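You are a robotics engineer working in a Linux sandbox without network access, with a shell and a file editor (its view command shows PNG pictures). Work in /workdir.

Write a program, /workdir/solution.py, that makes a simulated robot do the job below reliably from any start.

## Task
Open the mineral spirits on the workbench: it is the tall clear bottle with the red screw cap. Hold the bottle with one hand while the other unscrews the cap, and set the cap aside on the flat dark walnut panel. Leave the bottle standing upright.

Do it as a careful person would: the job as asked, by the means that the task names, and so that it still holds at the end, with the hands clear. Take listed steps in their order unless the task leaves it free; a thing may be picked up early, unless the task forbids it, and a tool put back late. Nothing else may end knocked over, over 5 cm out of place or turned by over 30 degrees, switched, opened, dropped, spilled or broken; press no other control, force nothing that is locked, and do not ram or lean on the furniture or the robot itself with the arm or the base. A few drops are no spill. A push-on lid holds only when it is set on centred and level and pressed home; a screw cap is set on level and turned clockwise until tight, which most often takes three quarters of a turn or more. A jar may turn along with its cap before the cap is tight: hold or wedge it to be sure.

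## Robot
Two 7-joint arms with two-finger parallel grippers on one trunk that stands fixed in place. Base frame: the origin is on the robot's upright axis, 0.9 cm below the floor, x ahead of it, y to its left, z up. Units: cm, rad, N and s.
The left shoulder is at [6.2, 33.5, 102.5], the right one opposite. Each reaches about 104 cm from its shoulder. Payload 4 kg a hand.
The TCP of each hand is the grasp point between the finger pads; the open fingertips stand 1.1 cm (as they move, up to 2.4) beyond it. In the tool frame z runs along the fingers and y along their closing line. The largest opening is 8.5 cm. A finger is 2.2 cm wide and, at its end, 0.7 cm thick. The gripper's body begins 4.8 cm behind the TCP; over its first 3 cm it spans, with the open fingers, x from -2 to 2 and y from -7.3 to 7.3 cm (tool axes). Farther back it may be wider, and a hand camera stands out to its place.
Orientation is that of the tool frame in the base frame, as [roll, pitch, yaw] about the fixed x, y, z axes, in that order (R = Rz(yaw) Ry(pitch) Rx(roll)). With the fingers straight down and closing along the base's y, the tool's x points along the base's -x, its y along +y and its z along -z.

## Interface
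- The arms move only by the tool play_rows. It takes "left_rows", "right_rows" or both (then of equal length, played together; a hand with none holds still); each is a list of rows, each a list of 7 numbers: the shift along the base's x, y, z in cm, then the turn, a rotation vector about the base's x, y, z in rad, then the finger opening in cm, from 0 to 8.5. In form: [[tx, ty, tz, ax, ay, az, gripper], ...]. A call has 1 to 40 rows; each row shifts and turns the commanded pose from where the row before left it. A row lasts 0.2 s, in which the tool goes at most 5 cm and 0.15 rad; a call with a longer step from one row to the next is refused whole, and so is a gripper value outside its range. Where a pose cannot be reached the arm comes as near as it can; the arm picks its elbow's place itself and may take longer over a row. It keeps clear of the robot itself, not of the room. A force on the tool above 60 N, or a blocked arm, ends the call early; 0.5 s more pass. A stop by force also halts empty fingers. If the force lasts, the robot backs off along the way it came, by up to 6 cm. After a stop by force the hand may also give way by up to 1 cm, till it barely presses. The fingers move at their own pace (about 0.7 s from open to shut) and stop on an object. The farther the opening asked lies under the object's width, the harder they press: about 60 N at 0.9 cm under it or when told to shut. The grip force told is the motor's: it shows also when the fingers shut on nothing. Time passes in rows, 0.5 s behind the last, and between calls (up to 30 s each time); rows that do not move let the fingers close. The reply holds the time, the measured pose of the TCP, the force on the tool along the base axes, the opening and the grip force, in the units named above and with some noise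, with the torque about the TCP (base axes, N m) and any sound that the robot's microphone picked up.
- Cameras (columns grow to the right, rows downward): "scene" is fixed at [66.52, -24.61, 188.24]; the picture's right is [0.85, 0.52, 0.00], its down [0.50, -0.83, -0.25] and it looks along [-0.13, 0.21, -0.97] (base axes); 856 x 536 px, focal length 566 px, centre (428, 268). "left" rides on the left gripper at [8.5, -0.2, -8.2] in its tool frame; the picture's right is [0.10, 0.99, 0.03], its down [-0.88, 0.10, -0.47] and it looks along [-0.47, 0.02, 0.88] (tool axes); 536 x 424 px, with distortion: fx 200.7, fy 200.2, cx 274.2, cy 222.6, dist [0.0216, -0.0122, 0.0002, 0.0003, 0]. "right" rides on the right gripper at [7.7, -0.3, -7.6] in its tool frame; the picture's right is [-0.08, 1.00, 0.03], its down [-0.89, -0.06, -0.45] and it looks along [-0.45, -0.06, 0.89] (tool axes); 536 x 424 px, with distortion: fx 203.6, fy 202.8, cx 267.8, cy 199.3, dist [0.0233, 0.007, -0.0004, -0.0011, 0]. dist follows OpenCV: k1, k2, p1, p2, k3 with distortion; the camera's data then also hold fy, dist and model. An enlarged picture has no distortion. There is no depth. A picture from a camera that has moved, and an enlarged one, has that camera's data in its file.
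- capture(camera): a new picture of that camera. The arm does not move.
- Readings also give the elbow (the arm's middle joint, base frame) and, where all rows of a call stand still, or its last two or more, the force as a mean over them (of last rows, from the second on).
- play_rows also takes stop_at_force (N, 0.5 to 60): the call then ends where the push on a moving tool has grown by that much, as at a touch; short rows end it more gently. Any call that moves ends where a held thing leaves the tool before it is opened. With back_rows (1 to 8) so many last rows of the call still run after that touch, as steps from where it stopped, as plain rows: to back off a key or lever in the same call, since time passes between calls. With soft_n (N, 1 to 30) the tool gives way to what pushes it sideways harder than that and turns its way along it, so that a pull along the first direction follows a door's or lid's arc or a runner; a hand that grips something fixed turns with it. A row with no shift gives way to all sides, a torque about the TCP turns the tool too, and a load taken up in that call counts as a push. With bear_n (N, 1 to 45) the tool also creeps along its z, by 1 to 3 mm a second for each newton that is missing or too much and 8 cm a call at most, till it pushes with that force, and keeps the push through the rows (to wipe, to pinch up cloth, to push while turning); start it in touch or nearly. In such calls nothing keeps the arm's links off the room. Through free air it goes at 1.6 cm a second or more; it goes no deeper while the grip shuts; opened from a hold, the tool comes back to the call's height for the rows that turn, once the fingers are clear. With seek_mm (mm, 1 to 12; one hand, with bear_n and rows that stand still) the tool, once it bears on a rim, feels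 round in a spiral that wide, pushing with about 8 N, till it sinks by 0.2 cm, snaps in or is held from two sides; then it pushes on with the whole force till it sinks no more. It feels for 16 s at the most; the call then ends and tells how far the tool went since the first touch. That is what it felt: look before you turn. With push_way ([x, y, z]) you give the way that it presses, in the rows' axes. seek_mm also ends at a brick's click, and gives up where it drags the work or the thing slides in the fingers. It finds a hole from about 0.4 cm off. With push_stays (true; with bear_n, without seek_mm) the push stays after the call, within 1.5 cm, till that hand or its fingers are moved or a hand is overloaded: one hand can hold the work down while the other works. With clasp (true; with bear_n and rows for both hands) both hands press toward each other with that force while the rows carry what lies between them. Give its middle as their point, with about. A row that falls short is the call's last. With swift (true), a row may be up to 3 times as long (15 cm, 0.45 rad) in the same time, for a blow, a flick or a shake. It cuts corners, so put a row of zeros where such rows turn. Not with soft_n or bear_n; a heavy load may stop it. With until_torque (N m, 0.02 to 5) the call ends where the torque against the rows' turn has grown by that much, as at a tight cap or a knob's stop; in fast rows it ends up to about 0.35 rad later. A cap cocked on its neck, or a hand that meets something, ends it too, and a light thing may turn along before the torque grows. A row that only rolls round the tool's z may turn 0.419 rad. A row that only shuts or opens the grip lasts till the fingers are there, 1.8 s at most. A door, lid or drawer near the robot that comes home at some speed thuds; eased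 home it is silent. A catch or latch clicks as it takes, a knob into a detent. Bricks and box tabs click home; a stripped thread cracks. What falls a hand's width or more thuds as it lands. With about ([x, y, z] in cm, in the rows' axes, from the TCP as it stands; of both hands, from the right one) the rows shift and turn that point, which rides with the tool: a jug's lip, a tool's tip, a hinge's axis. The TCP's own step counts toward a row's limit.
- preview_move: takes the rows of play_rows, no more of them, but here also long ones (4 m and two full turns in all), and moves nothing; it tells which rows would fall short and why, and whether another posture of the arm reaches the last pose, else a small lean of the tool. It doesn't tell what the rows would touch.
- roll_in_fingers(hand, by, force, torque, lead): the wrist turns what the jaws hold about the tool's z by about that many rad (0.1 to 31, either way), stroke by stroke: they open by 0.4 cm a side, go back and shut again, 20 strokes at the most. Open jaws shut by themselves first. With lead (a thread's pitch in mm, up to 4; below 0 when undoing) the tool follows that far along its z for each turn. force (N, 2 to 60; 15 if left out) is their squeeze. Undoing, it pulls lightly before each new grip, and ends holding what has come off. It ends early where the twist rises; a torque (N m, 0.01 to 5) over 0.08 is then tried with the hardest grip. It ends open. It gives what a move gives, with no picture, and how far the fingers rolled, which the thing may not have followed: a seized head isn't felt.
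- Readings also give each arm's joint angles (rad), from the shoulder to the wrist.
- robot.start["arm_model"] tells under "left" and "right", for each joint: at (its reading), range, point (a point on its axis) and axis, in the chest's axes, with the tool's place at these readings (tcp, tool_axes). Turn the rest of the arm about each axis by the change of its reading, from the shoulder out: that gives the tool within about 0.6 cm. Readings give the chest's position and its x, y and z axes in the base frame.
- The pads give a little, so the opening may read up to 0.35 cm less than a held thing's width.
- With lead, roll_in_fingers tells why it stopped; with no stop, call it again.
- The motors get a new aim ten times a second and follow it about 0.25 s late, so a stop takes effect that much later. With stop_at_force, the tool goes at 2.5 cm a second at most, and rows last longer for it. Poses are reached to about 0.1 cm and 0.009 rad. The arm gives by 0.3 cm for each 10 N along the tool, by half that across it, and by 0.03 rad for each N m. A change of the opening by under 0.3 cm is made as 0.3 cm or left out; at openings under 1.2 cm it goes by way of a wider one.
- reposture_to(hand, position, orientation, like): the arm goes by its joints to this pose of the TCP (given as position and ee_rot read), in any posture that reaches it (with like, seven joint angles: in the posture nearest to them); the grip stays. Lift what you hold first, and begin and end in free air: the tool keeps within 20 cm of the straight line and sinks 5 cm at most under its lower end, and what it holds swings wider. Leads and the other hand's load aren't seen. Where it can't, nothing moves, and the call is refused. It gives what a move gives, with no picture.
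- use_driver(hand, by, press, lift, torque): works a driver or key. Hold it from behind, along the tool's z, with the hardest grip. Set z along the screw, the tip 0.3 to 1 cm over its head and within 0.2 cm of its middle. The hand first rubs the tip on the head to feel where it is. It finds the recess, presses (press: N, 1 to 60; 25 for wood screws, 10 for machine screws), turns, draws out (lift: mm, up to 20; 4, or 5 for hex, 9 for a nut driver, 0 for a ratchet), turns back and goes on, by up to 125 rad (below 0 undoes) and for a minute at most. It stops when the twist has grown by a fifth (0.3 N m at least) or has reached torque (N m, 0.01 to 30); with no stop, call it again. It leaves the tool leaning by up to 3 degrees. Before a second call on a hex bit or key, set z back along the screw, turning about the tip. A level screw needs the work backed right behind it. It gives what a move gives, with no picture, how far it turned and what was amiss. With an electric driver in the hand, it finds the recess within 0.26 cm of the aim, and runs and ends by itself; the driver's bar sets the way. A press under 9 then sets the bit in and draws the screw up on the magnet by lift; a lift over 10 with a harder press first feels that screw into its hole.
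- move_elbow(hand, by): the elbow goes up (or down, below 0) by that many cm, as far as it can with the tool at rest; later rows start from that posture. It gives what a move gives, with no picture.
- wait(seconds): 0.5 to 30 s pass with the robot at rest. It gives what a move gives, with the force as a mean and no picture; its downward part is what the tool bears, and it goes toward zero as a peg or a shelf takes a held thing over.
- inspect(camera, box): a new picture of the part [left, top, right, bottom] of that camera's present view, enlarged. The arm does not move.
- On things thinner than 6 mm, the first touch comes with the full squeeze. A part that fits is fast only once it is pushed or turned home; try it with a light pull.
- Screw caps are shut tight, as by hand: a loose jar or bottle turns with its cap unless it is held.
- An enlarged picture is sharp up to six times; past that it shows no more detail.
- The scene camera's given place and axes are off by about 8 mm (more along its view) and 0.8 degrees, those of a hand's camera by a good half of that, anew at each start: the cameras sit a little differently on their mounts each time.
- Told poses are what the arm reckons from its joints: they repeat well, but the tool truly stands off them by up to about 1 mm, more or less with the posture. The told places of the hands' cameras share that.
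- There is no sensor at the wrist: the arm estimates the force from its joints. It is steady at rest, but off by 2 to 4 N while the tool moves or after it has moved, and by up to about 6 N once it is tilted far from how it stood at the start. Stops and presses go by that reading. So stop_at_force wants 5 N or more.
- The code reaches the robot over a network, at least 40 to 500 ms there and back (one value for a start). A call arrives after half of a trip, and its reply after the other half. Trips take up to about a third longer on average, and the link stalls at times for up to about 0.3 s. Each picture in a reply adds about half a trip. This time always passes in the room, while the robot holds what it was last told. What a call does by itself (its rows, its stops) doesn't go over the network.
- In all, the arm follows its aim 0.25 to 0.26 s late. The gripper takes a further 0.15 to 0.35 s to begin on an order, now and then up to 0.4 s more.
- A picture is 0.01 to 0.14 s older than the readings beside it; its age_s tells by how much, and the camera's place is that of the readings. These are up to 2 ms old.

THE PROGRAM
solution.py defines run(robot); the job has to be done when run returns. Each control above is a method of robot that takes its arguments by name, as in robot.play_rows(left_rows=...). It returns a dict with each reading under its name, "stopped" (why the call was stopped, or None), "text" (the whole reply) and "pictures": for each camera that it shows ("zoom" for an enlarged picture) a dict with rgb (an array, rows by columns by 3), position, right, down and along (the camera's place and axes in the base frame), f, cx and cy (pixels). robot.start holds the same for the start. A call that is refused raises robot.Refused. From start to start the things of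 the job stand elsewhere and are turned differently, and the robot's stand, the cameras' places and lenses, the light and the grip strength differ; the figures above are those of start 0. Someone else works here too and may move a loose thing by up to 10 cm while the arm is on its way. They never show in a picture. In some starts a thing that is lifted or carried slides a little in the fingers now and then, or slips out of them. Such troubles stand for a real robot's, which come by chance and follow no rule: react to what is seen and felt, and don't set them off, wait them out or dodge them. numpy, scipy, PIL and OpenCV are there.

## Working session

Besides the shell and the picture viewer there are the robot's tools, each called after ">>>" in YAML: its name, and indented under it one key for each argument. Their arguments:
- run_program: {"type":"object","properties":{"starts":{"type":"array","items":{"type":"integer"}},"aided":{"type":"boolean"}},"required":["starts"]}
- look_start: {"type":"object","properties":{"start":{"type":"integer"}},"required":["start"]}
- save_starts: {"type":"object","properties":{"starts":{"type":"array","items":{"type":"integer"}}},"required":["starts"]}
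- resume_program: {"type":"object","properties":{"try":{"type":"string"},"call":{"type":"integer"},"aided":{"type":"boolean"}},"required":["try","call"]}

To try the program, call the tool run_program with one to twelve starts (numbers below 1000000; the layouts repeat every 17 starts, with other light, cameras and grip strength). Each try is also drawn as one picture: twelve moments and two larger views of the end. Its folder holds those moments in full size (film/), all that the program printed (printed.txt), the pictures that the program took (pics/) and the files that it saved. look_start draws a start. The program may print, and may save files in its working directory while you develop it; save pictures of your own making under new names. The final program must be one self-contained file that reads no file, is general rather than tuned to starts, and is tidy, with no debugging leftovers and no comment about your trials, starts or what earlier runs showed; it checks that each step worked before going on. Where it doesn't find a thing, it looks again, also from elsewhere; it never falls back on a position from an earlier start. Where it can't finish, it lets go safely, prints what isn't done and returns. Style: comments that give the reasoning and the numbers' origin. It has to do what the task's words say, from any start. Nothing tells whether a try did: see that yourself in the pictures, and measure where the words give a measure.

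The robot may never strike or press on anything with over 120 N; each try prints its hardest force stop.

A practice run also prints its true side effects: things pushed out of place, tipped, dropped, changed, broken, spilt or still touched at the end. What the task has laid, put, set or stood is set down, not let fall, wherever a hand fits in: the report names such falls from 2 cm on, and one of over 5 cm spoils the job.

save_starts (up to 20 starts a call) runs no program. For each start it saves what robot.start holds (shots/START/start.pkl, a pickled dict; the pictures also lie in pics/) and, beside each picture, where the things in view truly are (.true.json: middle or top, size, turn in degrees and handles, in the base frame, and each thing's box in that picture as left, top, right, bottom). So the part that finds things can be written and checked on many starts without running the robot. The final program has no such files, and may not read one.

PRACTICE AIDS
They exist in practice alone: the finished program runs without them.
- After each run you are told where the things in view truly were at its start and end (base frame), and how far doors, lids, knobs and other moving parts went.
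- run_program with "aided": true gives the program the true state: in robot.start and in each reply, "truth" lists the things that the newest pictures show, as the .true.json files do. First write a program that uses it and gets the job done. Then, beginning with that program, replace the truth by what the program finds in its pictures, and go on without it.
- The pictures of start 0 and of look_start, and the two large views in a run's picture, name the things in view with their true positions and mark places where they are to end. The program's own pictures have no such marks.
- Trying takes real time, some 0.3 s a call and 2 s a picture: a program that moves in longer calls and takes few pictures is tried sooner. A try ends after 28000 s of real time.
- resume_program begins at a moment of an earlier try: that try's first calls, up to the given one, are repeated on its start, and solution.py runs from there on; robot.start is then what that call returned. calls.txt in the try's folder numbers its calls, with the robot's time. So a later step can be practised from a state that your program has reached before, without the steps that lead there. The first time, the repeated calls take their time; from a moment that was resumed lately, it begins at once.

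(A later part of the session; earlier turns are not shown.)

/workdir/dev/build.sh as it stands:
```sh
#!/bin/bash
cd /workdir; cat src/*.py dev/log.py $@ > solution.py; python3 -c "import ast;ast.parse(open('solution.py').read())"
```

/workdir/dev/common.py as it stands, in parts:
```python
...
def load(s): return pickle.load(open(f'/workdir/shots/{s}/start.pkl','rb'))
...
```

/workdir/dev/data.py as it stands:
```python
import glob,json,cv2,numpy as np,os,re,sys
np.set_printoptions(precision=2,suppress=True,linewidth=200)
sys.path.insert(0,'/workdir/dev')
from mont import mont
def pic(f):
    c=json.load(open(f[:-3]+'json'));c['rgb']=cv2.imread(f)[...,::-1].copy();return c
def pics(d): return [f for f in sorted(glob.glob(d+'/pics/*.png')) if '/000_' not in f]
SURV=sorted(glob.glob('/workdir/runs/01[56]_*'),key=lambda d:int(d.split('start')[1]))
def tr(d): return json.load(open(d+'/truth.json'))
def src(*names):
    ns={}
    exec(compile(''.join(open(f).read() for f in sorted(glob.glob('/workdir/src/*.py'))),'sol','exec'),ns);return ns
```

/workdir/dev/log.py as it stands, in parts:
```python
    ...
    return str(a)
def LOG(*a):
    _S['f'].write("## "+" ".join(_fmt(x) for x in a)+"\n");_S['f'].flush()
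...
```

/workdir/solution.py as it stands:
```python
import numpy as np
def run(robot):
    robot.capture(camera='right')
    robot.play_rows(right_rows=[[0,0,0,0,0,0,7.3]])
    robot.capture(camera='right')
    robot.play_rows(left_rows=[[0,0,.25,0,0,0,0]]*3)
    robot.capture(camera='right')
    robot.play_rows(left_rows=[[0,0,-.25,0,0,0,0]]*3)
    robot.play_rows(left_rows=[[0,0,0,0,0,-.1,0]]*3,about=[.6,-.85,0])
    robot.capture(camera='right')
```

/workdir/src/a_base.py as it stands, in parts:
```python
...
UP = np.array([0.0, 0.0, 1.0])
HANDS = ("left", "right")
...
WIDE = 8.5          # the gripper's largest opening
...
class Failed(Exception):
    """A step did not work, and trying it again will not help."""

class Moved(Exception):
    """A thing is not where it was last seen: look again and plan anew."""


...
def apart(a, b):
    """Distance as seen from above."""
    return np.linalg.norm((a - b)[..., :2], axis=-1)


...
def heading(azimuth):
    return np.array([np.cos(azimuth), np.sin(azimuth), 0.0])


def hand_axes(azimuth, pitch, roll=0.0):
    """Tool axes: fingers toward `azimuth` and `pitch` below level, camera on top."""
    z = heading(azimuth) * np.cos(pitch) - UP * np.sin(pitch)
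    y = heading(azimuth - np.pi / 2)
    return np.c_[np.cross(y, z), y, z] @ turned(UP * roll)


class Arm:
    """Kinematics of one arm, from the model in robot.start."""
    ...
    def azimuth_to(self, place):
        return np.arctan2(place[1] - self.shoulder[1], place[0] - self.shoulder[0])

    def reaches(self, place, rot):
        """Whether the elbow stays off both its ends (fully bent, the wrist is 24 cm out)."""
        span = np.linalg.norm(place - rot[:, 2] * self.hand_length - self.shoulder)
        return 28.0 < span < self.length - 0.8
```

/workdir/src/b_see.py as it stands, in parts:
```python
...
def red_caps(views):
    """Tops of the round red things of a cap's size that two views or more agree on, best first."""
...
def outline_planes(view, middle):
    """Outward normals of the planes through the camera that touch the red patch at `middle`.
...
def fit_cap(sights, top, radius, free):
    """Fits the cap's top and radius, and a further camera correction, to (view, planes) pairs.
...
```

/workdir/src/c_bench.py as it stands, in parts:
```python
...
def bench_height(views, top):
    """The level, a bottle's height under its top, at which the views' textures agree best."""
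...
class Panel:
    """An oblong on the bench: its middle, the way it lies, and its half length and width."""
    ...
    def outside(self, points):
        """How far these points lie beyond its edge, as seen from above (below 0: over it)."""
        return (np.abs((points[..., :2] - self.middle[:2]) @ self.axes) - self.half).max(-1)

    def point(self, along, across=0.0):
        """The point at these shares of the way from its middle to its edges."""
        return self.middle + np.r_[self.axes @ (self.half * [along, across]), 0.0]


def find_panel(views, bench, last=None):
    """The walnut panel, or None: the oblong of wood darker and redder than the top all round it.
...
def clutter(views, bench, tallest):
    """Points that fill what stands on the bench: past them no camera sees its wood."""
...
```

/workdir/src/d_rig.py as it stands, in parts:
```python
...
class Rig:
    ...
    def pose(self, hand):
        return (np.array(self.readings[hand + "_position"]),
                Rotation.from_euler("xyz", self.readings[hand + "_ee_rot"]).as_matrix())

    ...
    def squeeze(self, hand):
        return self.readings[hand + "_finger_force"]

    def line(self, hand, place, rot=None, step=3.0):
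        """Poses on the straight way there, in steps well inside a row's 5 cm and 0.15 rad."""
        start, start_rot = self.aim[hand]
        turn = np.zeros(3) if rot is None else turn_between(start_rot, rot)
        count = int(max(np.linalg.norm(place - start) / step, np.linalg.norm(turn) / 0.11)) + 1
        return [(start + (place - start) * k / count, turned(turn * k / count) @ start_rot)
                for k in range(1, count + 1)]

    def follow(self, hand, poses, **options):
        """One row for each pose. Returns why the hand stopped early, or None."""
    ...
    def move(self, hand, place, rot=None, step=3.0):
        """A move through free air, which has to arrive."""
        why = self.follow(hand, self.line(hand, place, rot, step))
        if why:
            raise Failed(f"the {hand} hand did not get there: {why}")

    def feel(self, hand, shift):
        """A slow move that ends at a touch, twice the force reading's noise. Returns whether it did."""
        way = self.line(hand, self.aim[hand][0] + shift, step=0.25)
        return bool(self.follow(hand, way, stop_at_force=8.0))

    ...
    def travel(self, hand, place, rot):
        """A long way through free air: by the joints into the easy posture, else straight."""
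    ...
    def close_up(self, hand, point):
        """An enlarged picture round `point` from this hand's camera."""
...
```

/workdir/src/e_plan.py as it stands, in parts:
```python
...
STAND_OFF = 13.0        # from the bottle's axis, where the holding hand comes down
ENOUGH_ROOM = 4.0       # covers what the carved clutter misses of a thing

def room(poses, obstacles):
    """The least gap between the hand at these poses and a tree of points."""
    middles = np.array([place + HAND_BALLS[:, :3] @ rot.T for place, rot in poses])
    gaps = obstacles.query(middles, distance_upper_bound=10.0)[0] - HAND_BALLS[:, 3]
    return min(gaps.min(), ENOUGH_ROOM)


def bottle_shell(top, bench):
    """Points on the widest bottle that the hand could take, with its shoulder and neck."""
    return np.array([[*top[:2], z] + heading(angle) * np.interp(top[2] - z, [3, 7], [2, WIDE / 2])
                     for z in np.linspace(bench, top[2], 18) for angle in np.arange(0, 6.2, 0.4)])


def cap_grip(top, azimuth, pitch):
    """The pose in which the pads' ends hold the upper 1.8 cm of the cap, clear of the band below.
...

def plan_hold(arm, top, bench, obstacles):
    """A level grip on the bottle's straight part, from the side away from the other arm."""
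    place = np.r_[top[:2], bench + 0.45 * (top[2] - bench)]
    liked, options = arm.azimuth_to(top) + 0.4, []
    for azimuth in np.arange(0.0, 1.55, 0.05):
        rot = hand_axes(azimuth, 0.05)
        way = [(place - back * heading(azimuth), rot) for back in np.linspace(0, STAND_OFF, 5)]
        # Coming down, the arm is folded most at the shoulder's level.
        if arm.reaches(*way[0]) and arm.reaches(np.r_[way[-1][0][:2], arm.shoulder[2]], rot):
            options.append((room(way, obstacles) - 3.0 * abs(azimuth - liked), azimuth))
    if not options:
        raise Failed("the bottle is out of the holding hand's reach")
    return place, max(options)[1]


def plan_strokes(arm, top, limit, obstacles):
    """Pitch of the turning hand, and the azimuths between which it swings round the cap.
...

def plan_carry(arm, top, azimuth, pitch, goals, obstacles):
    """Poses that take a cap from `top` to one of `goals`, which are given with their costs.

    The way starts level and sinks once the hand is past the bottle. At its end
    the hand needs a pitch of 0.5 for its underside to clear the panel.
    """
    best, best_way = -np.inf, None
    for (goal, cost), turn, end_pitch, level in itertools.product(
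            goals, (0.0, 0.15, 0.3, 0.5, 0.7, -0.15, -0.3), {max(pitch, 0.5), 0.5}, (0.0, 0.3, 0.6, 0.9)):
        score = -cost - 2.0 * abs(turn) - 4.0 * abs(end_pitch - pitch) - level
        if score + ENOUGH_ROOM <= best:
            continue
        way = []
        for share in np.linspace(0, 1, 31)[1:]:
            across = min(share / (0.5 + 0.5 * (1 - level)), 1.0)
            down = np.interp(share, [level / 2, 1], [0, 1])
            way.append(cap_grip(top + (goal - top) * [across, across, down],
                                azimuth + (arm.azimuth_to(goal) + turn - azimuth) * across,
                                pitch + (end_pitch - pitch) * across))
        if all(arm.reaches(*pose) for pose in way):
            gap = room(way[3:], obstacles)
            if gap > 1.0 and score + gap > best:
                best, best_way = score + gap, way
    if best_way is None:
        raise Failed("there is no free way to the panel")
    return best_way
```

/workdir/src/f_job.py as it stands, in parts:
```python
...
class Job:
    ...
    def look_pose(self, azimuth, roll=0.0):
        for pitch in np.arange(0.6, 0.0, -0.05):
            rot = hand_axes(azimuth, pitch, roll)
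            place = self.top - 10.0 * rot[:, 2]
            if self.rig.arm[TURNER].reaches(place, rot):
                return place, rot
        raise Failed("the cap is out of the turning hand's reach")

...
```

```bash
cd /workdir && python3 - <<'E'
p='src/d_rig.py';s=open(p).read()
s=s.replace('''        if why:
            raise Failed(f"the {hand} hand did not get there: {why}")''','''        if why and np.linalg.norm(self.pose(hand)[0] - place) > 1.0:
            raise Failed(f"the {hand} hand did not get there: {why}")''')
s=s.replace('''return bool(self.follow(hand, way, stop_at_force=8.0))''','''return "force" in str(self.follow(hand, way, stop_at_force=8.0))''')
open(p,'w').write(s)
p='src/a_base.py';s=open(p).read()
s=s.replace('''class Moved(Exception):
    """A thing is not where it was last seen: look again and plan anew."""''','''class NotThere(Exception):
    """A thing is not where it was expected: look again and plan anew."""''')
open(p,'w').write(s)

p='src/e_plan.py';s=open(p).read()
a=s.index('def plan_carry')
s=s[:a]+'''def plan_carry(arm, pose, goals, bottle, others):
    """Poses that take the cap, held at `pose`, to one of `goals`, which come with their costs.

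    The way may rise first, and sinks once the hand is past the bottle. At its end
    the hand needs a pitch of 0.5 for its underside to clear the panel.
    """
    fingers = pose[1][:, 2]
    azimuth, pitch = np.arctan2(fingers[1], fingers[0]), -np.arcsin(fingers[2])
    top = pose[0] - cap_grip(np.zeros(3), azimuth, pitch)[0]
    best, best_way = -np.inf, None
    for rise, (goal, cost), turn, end_pitch, level in itertools.product(
            sorted({0, max(0, int(bottle.maxes[2] + 4.0 - top[2]))}), goals,
            (0.0, 0.15, 0.3, 0.5, 0.7, -0.15, -0.3), {max(pitch, 0.5), max(pitch - 0.1, 0.5)},
            (0.0, 0.3, 0.6, 0.9)):
        score = -cost - 2.0 * abs(turn) - 4.0 * abs(end_pitch - pitch) - level - 0.05 * rise
        if score + 1.5 * ENOUGH_ROOM <= best:
            continue
        way = [cap_grip(top + height * UP, azimuth, pitch) for height in range(0, rise, 2)]
        start = top + rise * UP
        for share in np.linspace(0, 1, 31)[1:]:
            across, down = min(share / (1 - level / 2), 1.0), np.interp(share, [level / 2, 1], [0, 1])
            way.append(cap_grip(start + (goal - start) * [across, across, down],
                                azimuth + (arm.azimuth_to(goal) + turn - azimuth) * across,
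                                pitch + (end_pitch - pitch) * across))
        if all(arm.reaches(*step) for step in way[3:]):
            gap = room(way[3:], bottle)
            score += gap + 0.5 * room(way[3:], others)
            if gap > 1.0 and score > best:
                best, best_way = score, way
    if best_way is None:
        raise Failed("there is no free way to the panel")
    return best_way


def plan_pick(arms, top, goal, bottle, others):
    """The hand, its azimuth and its pitch to take up a cap that lies loose and is to go to `goal`."""
    options = []
    for hand, pitch, turn in itertools.product(HANDS, (0.5, 0.7, 0.9, 1.1), np.arange(-0.9, 0.91, 0.15)):
        arm = arms[hand]
        azimuth = arm.azimuth_to(top) + turn
        poses = [cap_grip(top + height * UP, azimuth, pitch) for height in (0.0, HOVER)]
        poses += [look_pose(top, azimuth, pitch, roll) for roll in (-0.7, 0.7)]
        if all(arm.reaches(*pose) for pose in poses) and room(poses, bottle) > 0.5:
            end = cap_grip(goal, arm.azimuth_to(goal), pitch)
            delivers = arm.reaches(*end) and room([end], bottle) > 1.0
            score = room(poses, bottle) + 0.5 * room(poses, others) + pitch - 2.0 * abs(turn)
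            options.append((delivers, score, hand, azimuth, pitch))
    if not options:
        raise Failed("the cap lies where no hand can take it")
    return max(options)[2:]
'''
s=s.replace('''def plan_hold(''','''def look_pose(top, azimuth, pitch, roll=0.0, distance=10.0):
    """A pose that points the fingers at the cap, which their camera then sees between them."""
    rot = hand_axes(azimuth, pitch, roll)
    return top - distance * rot[:, 2], rot


def plan_hold(''')
s=s.replace('''ENOUGH_ROOM = 4.0 ''','''HOVER = 5.0             # over the panel, where feeling for it begins: pictures tell its height to 3 cm
ENOUGH_ROOM = 4.0 ''')
s=s.replace('''    return np.array([[*top[:2], z] + heading(angle) * np.interp(top[2] - z, [3, 7], [2, WIDE / 2])
                     for z in np.linspace(bench, top[2], 18) for angle in np.arange(0, 6.2, 0.4)])''','''    return cKDTree([[*top[:2], z] + heading(angle) * np.interp(top[2] - z, [3, 7], [2, WIDE / 2])
                    for z in np.linspace(bench, top[2], 18) for angle in np.arange(0, 6.2, 0.4)])''')
open(p,'w').write(s)
E
cat > dev/t_stress.py <<'E'
from data import *;import pickle,time,builtins
builtins.LOG=lambda *a,**k:0
globals().update(src())
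S=pickle.load(open(f'/workdir/shots/0/start.pkl','rb'));A={h:Arm(S,h) for h in HANDS}
rng=np.random.default_rng(0);none=cKDTree([[0,0,0]]);n=0;bad=0
while n<150:
    bench=rng.uniform(80,95);top=np.array([rng.uniform(61,97),rng.uniform(-12,17),bench+rng.uniform(22.5,26)])
    P=Panel(np.array([rng.uniform(70,82),rng.uniform(-33,-5),bench+1]),rng.uniform(0,np.pi),14)
    if P.outside(top)<9 or apart(top,P.middle)<19: continue
    n+=1;t=time.time()
    try:
        place,az=plan_hold(A['right'],top,bench,none);pitch,a,b=plan_strokes(A['left'],top,az-.6,none)
        goals=[(P.point(u,v)+(3+HOVER)*UP,5*abs(u)+10*abs(v)) for u in (0,-.3,.3,-.6,.6) for v in (0,)]
        w=plan_carry(A['left'],cap_grip(top+4.3*UP,b,pitch),goals,bottle_shell(top,bench),none)
    except Failed as e: bad+=1;print(top,P.middle,e,round(time.time()-t,1))
print(bad,n)
E
cd dev && time python3 t_stress.py
```

```text
0 150
real	0m12.468s
user	0m12.206s
sys	0m0.149s
```

```bash
cd /workdir && cat > src/f_job.py <<'E'


# ------------------------------------------------------------------- the job

HOLDER, TURNER = "right", "left"
# Where a hand waits with its camera on the bench: ahead, outward, height, turn inward.
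# The second one is well aside, out of the other arm's way.
LOOKOUTS = ((50.0, 24.0, 136.0, 0.35), (48.0, 42.0, 134.0, 0.35), (56.0, 17.0, 137.0, 0.0))
CLEAR = 129.0           # a level hand at this height passes over a bottle on a high bench
# Once its seal is broken the thin bottle dents at about 20 N, and the fingers can
# overshoot as they close: it is held with a third of that. Its wall takes 20 N a cm.
HOLD_FORCE, WALL = 7.0, 20.0
FINGER_STEP = 0.32      # just over the least change that the gripper makes
ROUND_CAP = 5.8         # an opening that leaves 1 cm on each side of the cap
LEAD = 0.4 / (2 * np.pi)        # a bottle thread rises about 4 mm a turn
THREAD = 5.2            # rad: a cap takes three quarters of a turn or more


class Job:
    """The steps of the job, and what has been found out about the bench."""

    def __init__(self, rig):
        self.rig = rig
        self.top = None         # middle of the cap's top, as it sat on the bottle
        self.radius = CAP_RADIUS
        self.bench = self.panel = self.others = None
        self.other_reds = []    # red things that are not the cap
        self.stand_off = None   # the holding hand's way out, while it is at the bottle

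    def park(self, hand, lookout=LOOKOUTS[0]):
        """Raises the hand over all that stands on the bench, and takes it to a lookout."""
        rig = self.rig
        place, rot = rig.aim[hand]
        if place[2] < CLEAR:
            for back in range(0, 30, 2):        # a stretched arm has to draw back to rise
                high = np.r_[place[:2] - back * rot[:2, 2], CLEAR]
                if rig.arm[hand].reaches(high, rot):
                    break
            rig.follow(hand, rig.line(hand, high))
        goal = np.array(lookout[:3]) * [1, SIDE[hand], 1]
        if np.linalg.norm(rig.aim[hand][0] - goal) > 3.0:
            rig.travel(hand, goal, hand_axes(-lookout[3] * SIDE[hand], 0.7))

    def overview(self, lookout):
        for hand in HANDS:
            self.park(hand, lookout)
        return self.rig.views()

    def map_others(self, views, cap):
        """Notes what stands on the bench besides bottle, cap and panel."""
        points = clutter(views, self.bench, self.top[2])
        self.others = cKDTree(points[(apart(points, self.top) > 7.0) & (apart(points, cap) > 4.0)
                                     & (self.panel.outside(points) > 2.0)])

    def survey(self, lookout):
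        views = self.overview(lookout)
        reds = red_caps(views)
        # A bottle's height over a workbench, and where both hands reach.
        caps = [red for red in reds if 45 < red[0] < 110 and abs(red[1]) < 45 and 95 < red[2] < 130]
        if not caps:
            raise NotThere("no red cap is in sight")
        self.top = caps[0]
        self.other_reds = [red for red in reds if red is not self.top]
        self.bench = bench_height(views, self.top)
        self.panel = find_panel(views, self.bench)
        if not self.panel:
            raise NotThere("the walnut panel is not in sight")
        self.map_others(views, self.top)
        LOG("survey", self.top, self.bench, self.other_reds)

    def sight(self, hand, top):
        view = self.rig.close_up(hand, top - 0.5 * UP)
        planes = outline_planes(view, top - UP * CAP_HEIGHT / 2)
        if planes is None:
            raise NotThere("the cap is not where it was")
        return view, planes

    def measure_cap(self, hand, top, azimuth, pitch, looks):
        """Top and radius of the cap near `top`, from close-ups at these (turn, roll) pairs.

        The rolls show how the camera really sits on its bracket, so that is fitted too.
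        """
        rig = self.rig

        def look(turn, roll, distance):
            for lower in np.arange(0.0, pitch, 0.05):       # a flatter hand reaches farther
                pose = look_pose(top, azimuth + turn, pitch - lower, roll, distance)
                if rig.arm[hand].reaches(*pose):
                    break
            rig.move(hand, *pose)

        look(0.0, 0.0, 16.0)        # still clear of a thing that was moved meanwhile
        near = [red for red in red_caps(rig.views()) if np.linalg.norm(red - top) < 3.5]
        if not near:
            raise NotThere("the cap is not where it was")
        top, sights = near[0], []
        for turn, roll in looks:
            look(turn, roll, 10.0)
            sights.append(self.sight(hand, top))
        top, radius, mount, error = fit_cap(sights, top, self.radius,
                                            [2, 2, 2, 0.5] + [0.45] * 3 + [0.008] * 3)
        LOG("fit", top, top - near[0], radius, error)
        if error > 0.15:
            raise NotThere("the close-ups of the cap do not agree")
        rig.mount[hand] = rig.mount[hand] + mount
        return top, radius

    def check_cap(self, allowed):
        """The cap's place by one more close-up, which must lie within `allowed` of the last."""
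        top, _, _, error = fit_cap([self.sight(TURNER, self.top)], self.top, self.radius,
                                   [2, 2] + [1e-4] * 8)
        LOG("check", top - self.top, error)
        if error > 0.15 or apart(top, self.top) > allowed:
            raise NotThere("the bottle has moved")
        return top

    def press_bottle(self, force):
        """Brings the hold to about this force."""
        rig = self.rig
        change = (force - rig.squeeze(HOLDER)) / WALL
        if abs(change) > 0.1:
            opening = rig.asked[HOLDER] - change
            if abs(change) < FINGER_STEP:
                rig.fingers(HOLDER, max(opening, rig.asked[HOLDER]) + FINGER_STEP)
            rig.fingers(HOLDER, opening)

    def grip_bottle(self):
        """Comes down beside the bottle and in round it, while the other hand watches the cap."""
        rig = self.rig
        place, azimuth = plan_hold(rig.arm[HOLDER], self.top, self.bench, self.others)
        rot = hand_axes(azimuth, 0.05)
        stand_off = place - STAND_OFF * heading(azimuth)
        rig.travel(HOLDER, np.r_[stand_off[:2], self.top[2] + 8.0], rot)
        for back in (STAND_OFF, 9.5, 6.5, 0.0):
            self.check_cap(0.3)
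            self.stand_off = stand_off
            rig.move(HOLDER, place - back * heading(azimuth), rot, step=2.0 if back else 0.7)
        self.check_cap(0.5)
        while rig.squeeze(HOLDER) < HOLD_FORCE / 2:
            if rig.asked[HOLDER] < 5.0:
                raise NotThere("the fingers did not meet the bottle")
            rig.fingers(HOLDER, rig.asked[HOLDER] - FINGER_STEP)
        rig.fingers(HOLDER, rig.asked[HOLDER])      # lets an overshoot die down
        self.press_bottle(HOLD_FORCE)
        self.top = self.check_cap(0.8)
        LOG("held", azimuth)

    def hold_bottle(self):
        looks = ((-0.35, 0.9), (-0.35, -0.9), (0.35, -0.9), (0.35, 0.9), (0.0, 0.0))
        for lookout in LOOKOUTS * 2:
            try:
                self.survey(lookout)
                azimuth = self.rig.arm[TURNER].azimuth_to(self.top)
                self.top, self.radius = self.measure_cap(TURNER, self.top, azimuth, 0.6, looks)
                self.grip_bottle()
                return
            except NotThere as why:
                print(f"Looking again: {why}.")
                self.leave_bottle()
        raise Failed("the things were not found")

    def holds_cap(self, hand):
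        return self.rig.squeeze(hand) > 4.0 and 1.5 < self.rig.opening(hand) < 2 * self.radius + 0.8

    def unscrew(self):
        """Stroke by stroke, anticlockwise from above, till the cap can be lifted off."""
        rig, undone = self.rig, 0.0
        holder = rig.aim[HOLDER][1][:, 2]
        pitch, first, last = plan_strokes(rig.arm[TURNER], self.top,
                                          np.arctan2(holder[1], holder[0]) - 0.6, self.others)
        LOG("plan", pitch, first, last)
        azimuths = np.linspace(first, last, int((last - first) / 0.1) + 2)

        def grip(azimuth, turn):
            return cap_grip(self.top + UP * LEAD * min(turn, THREAD), azimuth, pitch)

        rig.asked[TURNER] = ROUND_CAP
        place, rot = grip(first, 0.0)
        rig.move(TURNER, place + 4.0 * UP, rot)
        rig.move(TURNER, place, rot, step=1.0)
        while undone < 3 * THREAD:
            rig.fingers(TURNER, 2 * self.radius - 1.3)      # the full force
            if not self.holds_cap(TURNER):
                raise Failed("the fingers did not close on the cap")
            LOG("pic", undone < 2 and rig.view(HOLDER) and 1)
            why = rig.follow(TURNER, [grip(azimuth, undone + azimuth - first) for azimuth in azimuths[1:]])
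            if why:
                raise Failed(f"the cap did not turn: {why}")
            undone += last - first
            if undone > THREAD:
                place = rig.aim[TURNER][0]
                LOG("pic", rig.view(HOLDER) and 1)
                if not rig.feel(TURNER, 4.0 * UP):
                    LOG("pic", rig.view(HOLDER) and 1)
                    return
                rig.move(TURNER, place, step=0.3)
            rig.fingers(TURNER, ROUND_CAP)
            rig.follow(TURNER, [grip(azimuth, undone) for azimuth in azimuths[::-1]])
        raise Failed("the cap does not come off")

    def leave_bottle(self):
        rig = self.rig
        if self.stand_off is not None:
            rig.fingers(HOLDER, WIDE)
            rig.move(HOLDER, self.stand_off, step=0.8)
            self.stand_off = None
            LOG("let go")
            self.park(HOLDER, LOOKOUTS[1])

    def set_down(self, hand, depth):
        """Lowers the cap till it rests, and lets it go."""
        rig = self.rig
        above = rig.aim[hand][0]
        # The force reading can jump in free air, so only a touch that repeats counts.
        level = np.inf
        for _ in range(6):
            if not rig.feel(hand, above - depth * UP - rig.aim[hand][0]):
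                if self.holds_cap(hand):
                    raise Failed("the cap found nothing to rest on")
                break
            before, level = level, rig.aim[hand][0][2]
            LOG("touch", level)
            if before - level < 0.5:
                break
        rig.fingers(hand, ROUND_CAP + 0.7)
        rig.move(hand, above, step=1.5)

    def carry_cap(self, hand):
        """Takes the cap to the panel and sets it down. Returns whether it stayed in the fingers."""
        rig = self.rig
        self.panel = find_panel(rig.views(), self.bench, self.panel) or self.panel
        goals = [(self.panel.point(share) + (1.0 + CAP_HEIGHT + HOVER) * UP, 5.0 * abs(share))
                 for share in (0.0, -0.3, 0.3, -0.6, 0.6)]
        why = rig.follow(hand, plan_carry(rig.arm[hand], rig.aim[hand], goals,
                                          bottle_shell(self.top, self.bench), self.others))
        LOG("carried", why)
        if not self.holds_cap(hand):
            return False
        if why and self.panel.outside(rig.aim[hand][0]) > -3.0:
            raise Failed(f"the cap did not get to the panel: {why}")
        self.set_down(hand, 2 * HOVER)
        return True

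    def find_loose_cap(self):
        for lookout in LOOKOUTS:
            views = self.overview(lookout)
            caps = [red for red in red_caps(views) if abs(red[2] - self.bench - 3.0) < 7.0
                    and all(apart(red, other) > 3.0 for other in self.other_reds)]
            LOG("loose", caps)
            if caps:
                self.panel = find_panel(views, self.bench, self.panel) or self.panel
                self.map_others(views, caps[0])
                return caps[0]
        raise Failed("the cap is not in sight on the bench")

    def pick_cap(self, top):
        """Takes up the cap where it fell. Returns the hand that did."""
        rig = self.rig
        hand, azimuth, pitch = plan_pick(rig.arm, top, self.panel.middle + HOVER * UP,
                                         bottle_shell(self.top, self.bench), self.others)
        LOG("pick", hand, azimuth, pitch)
        self.park(HOLDER if hand == TURNER else TURNER, LOOKOUTS[1])
        rig.fingers(hand, WIDE)
        place, rot = look_pose(top, azimuth, pitch, distance=16.0)
        high = np.r_[place[:2], self.top[2] + 6.0]
        rig.follow(hand, rig.line(hand, high, rot))
        top, _ = self.measure_cap(hand, top, azimuth, pitch, ((0.0, 0.7), (0.0, -0.7), (0.0, 0.0)))
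        rig.asked[hand] = ROUND_CAP
        place, rot = cap_grip(top, azimuth, pitch)
        rig.move(hand, place + 3.0 * UP, rot)
        if rig.feel(hand, -3.0 * UP):
            rig.move(hand, rig.aim[hand][0] + 0.7 * UP)     # the fingers lengthen as they close
        rig.fingers(hand, 2 * self.radius - 0.7)
        rig.follow(hand, rig.line(hand, place + (HOVER + 2.0) * UP, step=1.0))
        return hand

    def put_cap_aside(self):
        hand = TURNER
        for _ in range(6):
            laid = self.holds_cap(hand) and self.carry_cap(hand)
            self.park(hand)
            top = self.find_loose_cap()
            LOG("edge", self.panel.outside(top))
            if laid and self.panel.outside(top) < -self.radius:
                return
            print("The cap is not set down on the panel yet: taking it up again.")
            with contextlib.suppress(NotThere):
                hand = self.pick_cap(top)
        raise Failed("the cap does not stay in the fingers")

    def let_go(self):
        """Ends safely: sets a held cap down where it is, frees the bottle and clears the bench."""
        troubles = contextlib.suppress(Failed, self.rig.robot.Refused)
        for hand in HANDS:
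            with troubles:
                if self.holds_cap(hand):
                    self.set_down(hand, 35.0)
        with troubles:
            self.leave_bottle()
            for hand in HANDS:
                self.park(hand)


def run(robot):
    job = Job(Rig(robot))
    steps = [("hold the bottle", job.hold_bottle), ("unscrew the cap", job.unscrew),
             ("let go of the bottle", job.leave_bottle), ("set the cap on the panel", job.put_cap_aside)]
    for index, (_, step) in enumerate(steps):
        try:
            step()
        except (Failed, robot.Refused) as why:
            print(f"Stopped, as {why}. Not done:", ", ".join(name for name, _ in steps[index:]))
            job.let_go()
            return
    print("Done: the bottle is open and its cap lies on the walnut panel.")
E
sed -i 's/^def LOG(\*a):/def LOG(*a,**k):/' dev/log.py && dev/build.sh && wc -l solution.py
```

```text
970 solution.py
```

>>> run_program:
  starts: [1,105,106,114,117,118]
  aided: true

```text
start 1: the program ran to its end; ended at 176 s after 86 calls; force stops 0; side effects: none; picture: runs/031_start1/film.png
truly, at the start (base frame, cm): mineral spirits middle [67.7, -2.1, 106.6], turned 0.0 degrees; walnut back panel middle [70.0, -31.7, 94.7], turned 56.0 degrees; vice screw bar middle [50.6, 28.5, 98.6], turned to 0.0 degrees (shut 0.0, open 200.0); vice jaw middle [58.5, 28.0, 101.2], slid to 0.0 (shut 0.0, open 8.5); lid middle [67.7, -2.1, 118.8], turned 0.0 degrees
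truly, at the end (base frame, cm): mineral spirits middle [67.8, -2.0, 106.6], turned 3.0 degrees; walnut back panel middle [70.0, -31.7, 94.7], turned 56.0 degrees; vice jaw middle [58.5, 28.0, 101.2], slid to 0.0 (shut 0.0, open 8.5); vice screw bar middle [50.6, 28.5, 98.6], turned to 0.0 degrees (shut 0.0, open 200.0); lid middle [69.0, -31.5, 96.9], turned -92.0 degrees; water spray bottle trigger middle [86.7, 13.1, 112.9], turned to -0.0 degrees (shut 0.0, open 20.0)
truly, parts that move: vice screw bar turns from 0 (shut) to 200 (open) degrees: 0 at the start, 0 to 0 on the way, 0 at the end; vice jaw slides from 0 (shut) to 85 (open) mm: 0 at the start, 0 to 0 on the way, 0 at the end; water spray bottle trigger turns from 0 (shut) to 20 (open) degrees: -0 at the start, -0 to -0 on the way, -0 at the end
Done: the bottle is open and its cap lies on the walnut panel.

start 105: the program ran to its end; ended at 176 s after 84 calls; force stops 0; side effects: none; picture: runs/031_start105/film.png
truly, at the start (base frame, cm): mineral spirits middle [90.2, 5.6, 103.5], turned -86.0 degrees; walnut back panel middle [76.7, -30.2, 92.0], turned -139.0 degrees; vice screw bar middle [53.6, 26.4, 95.8], turned to -0.0 degrees (shut 0.0, open 200.0); vice jaw middle [61.3, 26.8, 98.3], slid to -0.0 (shut 0.0, open 8.2)
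truly, at the end (base frame, cm): mineral spirits middle [90.2, 5.6, 103.5], turned -85.0 degrees; walnut back panel middle [76.7, -30.2, 92.0], turned -139.0 degrees; vice jaw middle [61.3, 26.8, 98.3], slid to -0.0 (shut 0.0, open 8.2); vice screw bar middle [53.6, 26.4, 95.8], turned to -0.0 degrees (shut 0.0, open 200.0)
truly, parts that move: vice screw bar turns from 0 (shut) to 200 (open) degrees: -0 at the start, -0 to -0 on the way, -0 at the end; vice jaw slides from 0 (shut) to 82 (open) mm: -0 at the start, -0 to -0 on the way, -0 at the end; water spray bottle trigger turns from 0 (shut) to 20 (open) degrees: -0 at the start, -0 to -0 on the way, -0 at the end; left workbench drawer slides from 0 (shut) to 395 (open) mm: 0 at the start, 0 to 0 on the way, 0 at the end
The cap is not set down on the panel yet: taking it up again.
Stopped, as the cap lies where no hand can take it. Not done: set the cap on the panel

start 106: the program ran to its end; ended at 172 s after 87 calls; force stops 0; side effects: none; picture: runs/031_start106/film.png
truly, at the start (base frame, cm): mineral spirits middle [61.8, 3.4, 94.6], turned -100.0 degrees; walnut back panel middle [73.3, -15.0, 84.1], turned -61.0 degrees; lid middle [61.8, 3.4, 105.4], turned -100.0 degrees; vice screw bar middle [49.7, 30.3, 87.6], turned to -0.0 degrees (shut 0.0, open 200.0); vice jaw middle [56.8, 30.7, 89.8], slid to -0.0 (shut 0.0, open 7.5)
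truly, at the end (base frame, cm): mineral spirits middle [61.8, 3.5, 94.6], turned -101.0 degrees; walnut back panel middle [73.3, -15.0, 84.1], turned -61.0 degrees
truly, parts that move: vice screw bar turns from 0 (shut) to 200 (open) degrees: -0 at the start, -0 to -0 on the way, -0 at the end; vice jaw slides from 0 (shut) to 75 (open) mm: -0 at the start, -0 to -0 on the way, -0 at the end; water spray bottle trigger turns from 0 (shut) to 20 (open) degrees: -0 at the start, -0 to -0 on the way, -0 at the end
Done: the bottle is open and its cap lies on the walnut panel.

start 114: the program ran to its end; ended at 183 s after 87 calls; force stops 0; side effects: none; picture: runs/031_start114/film.png
truly, at the start (base frame, cm): mineral spirits middle [69.0, -2.3, 103.0], turned 98.0 degrees; walnut back panel middle [76.3, -25.1, 91.5], turned -45.0 degrees; lid middle [69.0, -2.3, 114.7], turned 98.0 degrees; vice screw bar middle [51.0, 28.9, 95.3], turned to -0.0 degrees (shut 0.0, open 200.0); vice jaw middle [58.7, 29.2, 97.7], slid to -0.0 (shut 0.0, open 8.2)
truly, at the end (base frame, cm): mineral spirits middle [69.0, -2.3, 103.0], turned 97.0 degrees; walnut back panel middle [76.3, -25.2, 91.5], turned -45.0 degrees; vice jaw middle [58.7, 29.2, 97.7], slid to -0.0 (shut 0.0, open 8.2); vice screw bar middle [51.0, 28.9, 95.3], turned to -0.0 degrees (shut 0.0, open 200.0)
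truly, parts that move: vice screw bar turns from 0 (shut) to 200 (open) degrees: -0 at the start, -0 to -0 on the way, -0 at the end; vice jaw slides from 0 (shut) to 82 (open) mm: -0 at the start, -0 to -0 on the way, -0 at the end; water spray bottle trigger turns from 0 (shut) to 20 (open) degrees: -0 at the start, -0 to -0 on the way, -0 at the end; left workbench drawer slides from 0 (shut) to 394 (open) mm: 0 at the start, 0 to 0 on the way, 0 at the end
Done: the bottle is open and its cap lies on the walnut panel.

start 117: the program ran to its end; ended at 159 s after 85 calls; force stops 0; side effects: none; picture: runs/031_start117/film.png
truly, at the start (base frame, cm): mineral spirits middle [71.2, 7.1, 103.3], turned 155.0 degrees; walnut back panel middle [74.5, -22.7, 91.9], turned -112.0 degrees; vice screw bar middle [57.8, 25.0, 95.6], turned to -0.0 degrees (shut 0.0, open 200.0); lid middle [71.2, 7.1, 115.0], turned 155.0 degrees; vice jaw middle [65.4, 24.6, 98.1], slid to -0.0 (shut 0.0, open 8.2)
truly, at the end (base frame, cm): mineral spirits middle [71.2, 7.2, 103.3], turned 156.0 degrees; walnut back panel middle [74.5, -22.7, 91.9], turned -112.0 degrees; vice jaw middle [65.4, 24.6, 98.1], slid to -0.0 (shut 0.0, open 8.2); vice screw bar middle [57.8, 25.0, 95.6], turned to -0.0 degrees (shut 0.0, open 200.0)
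truly, parts that move: vice screw bar turns from 0 (shut) to 200 (open) degrees: -0 at the start, -0 to -0 on the way, -0 at the end; vice jaw slides from 0 (shut) to 82 (open) mm: -0 at the start, -0 to -0 on the way, -0 at the end; water spray bottle trigger turns from 0 (shut) to 20 (open) degrees: -0 at the start, -0 to -0 on the way, -0 at the end; left workbench drawer slides from 0 (shut) to 395 (open) mm: 0 at the start, 0 to 0 on the way, 0 at the end
Done: the bottle is open and its cap lies on the walnut panel.

start 118: the program ran to its end; ended at 222 s after 115 calls; force stops 0; side effects: none; picture: runs/031_start118/film.png
truly, at the start (base frame, cm): mineral spirits middle [89.0, 1.3, 104.6], turned 94.0 degrees; walnut back panel middle [75.5, -25.4, 92.9], turned -113.0 degrees; vice screw bar middle [59.5, 23.0, 96.7], turned to -0.0 degrees (shut 0.0, open 200.0); vice jaw middle [67.3, 22.6, 99.2], slid to -0.0 (shut 0.0, open 8.4)
truly, at the end (base frame, cm): mineral spirits middle [88.9, 1.3, 104.6], turned 92.0 degrees; walnut back panel middle [75.5, -25.4, 92.9], turned -113.0 degrees; vice screw bar middle [59.5, 23.0, 96.7], turned to -0.0 degrees (shut 0.0, open 200.0); vice jaw middle [67.3, 22.6, 99.2], slid to -0.0 (shut 0.0, open 8.4)
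truly, parts that move: vice screw bar turns from 0 (shut) to 200 (open) degrees: -0 at the start, -0 to -0 on the way, -0 at the end; vice jaw slides from 0 (shut) to 84 (open) mm: -0 at the start, -0 to -0 on the way, -0 at the end; water spray bottle trigger turns from 0 (shut) to 20 (open) degrees: -0 at the start, -0 to -0 on the way, -0 at the end; left workbench drawer slides from 0 (shut) to 404 (open) mm: 0 at the start, 0 to 0 on the way, 0 at the end
The cap is not set down on the panel yet: taking it up again.
Done: the bottle is open and its cap lies on the walnut panel.
```

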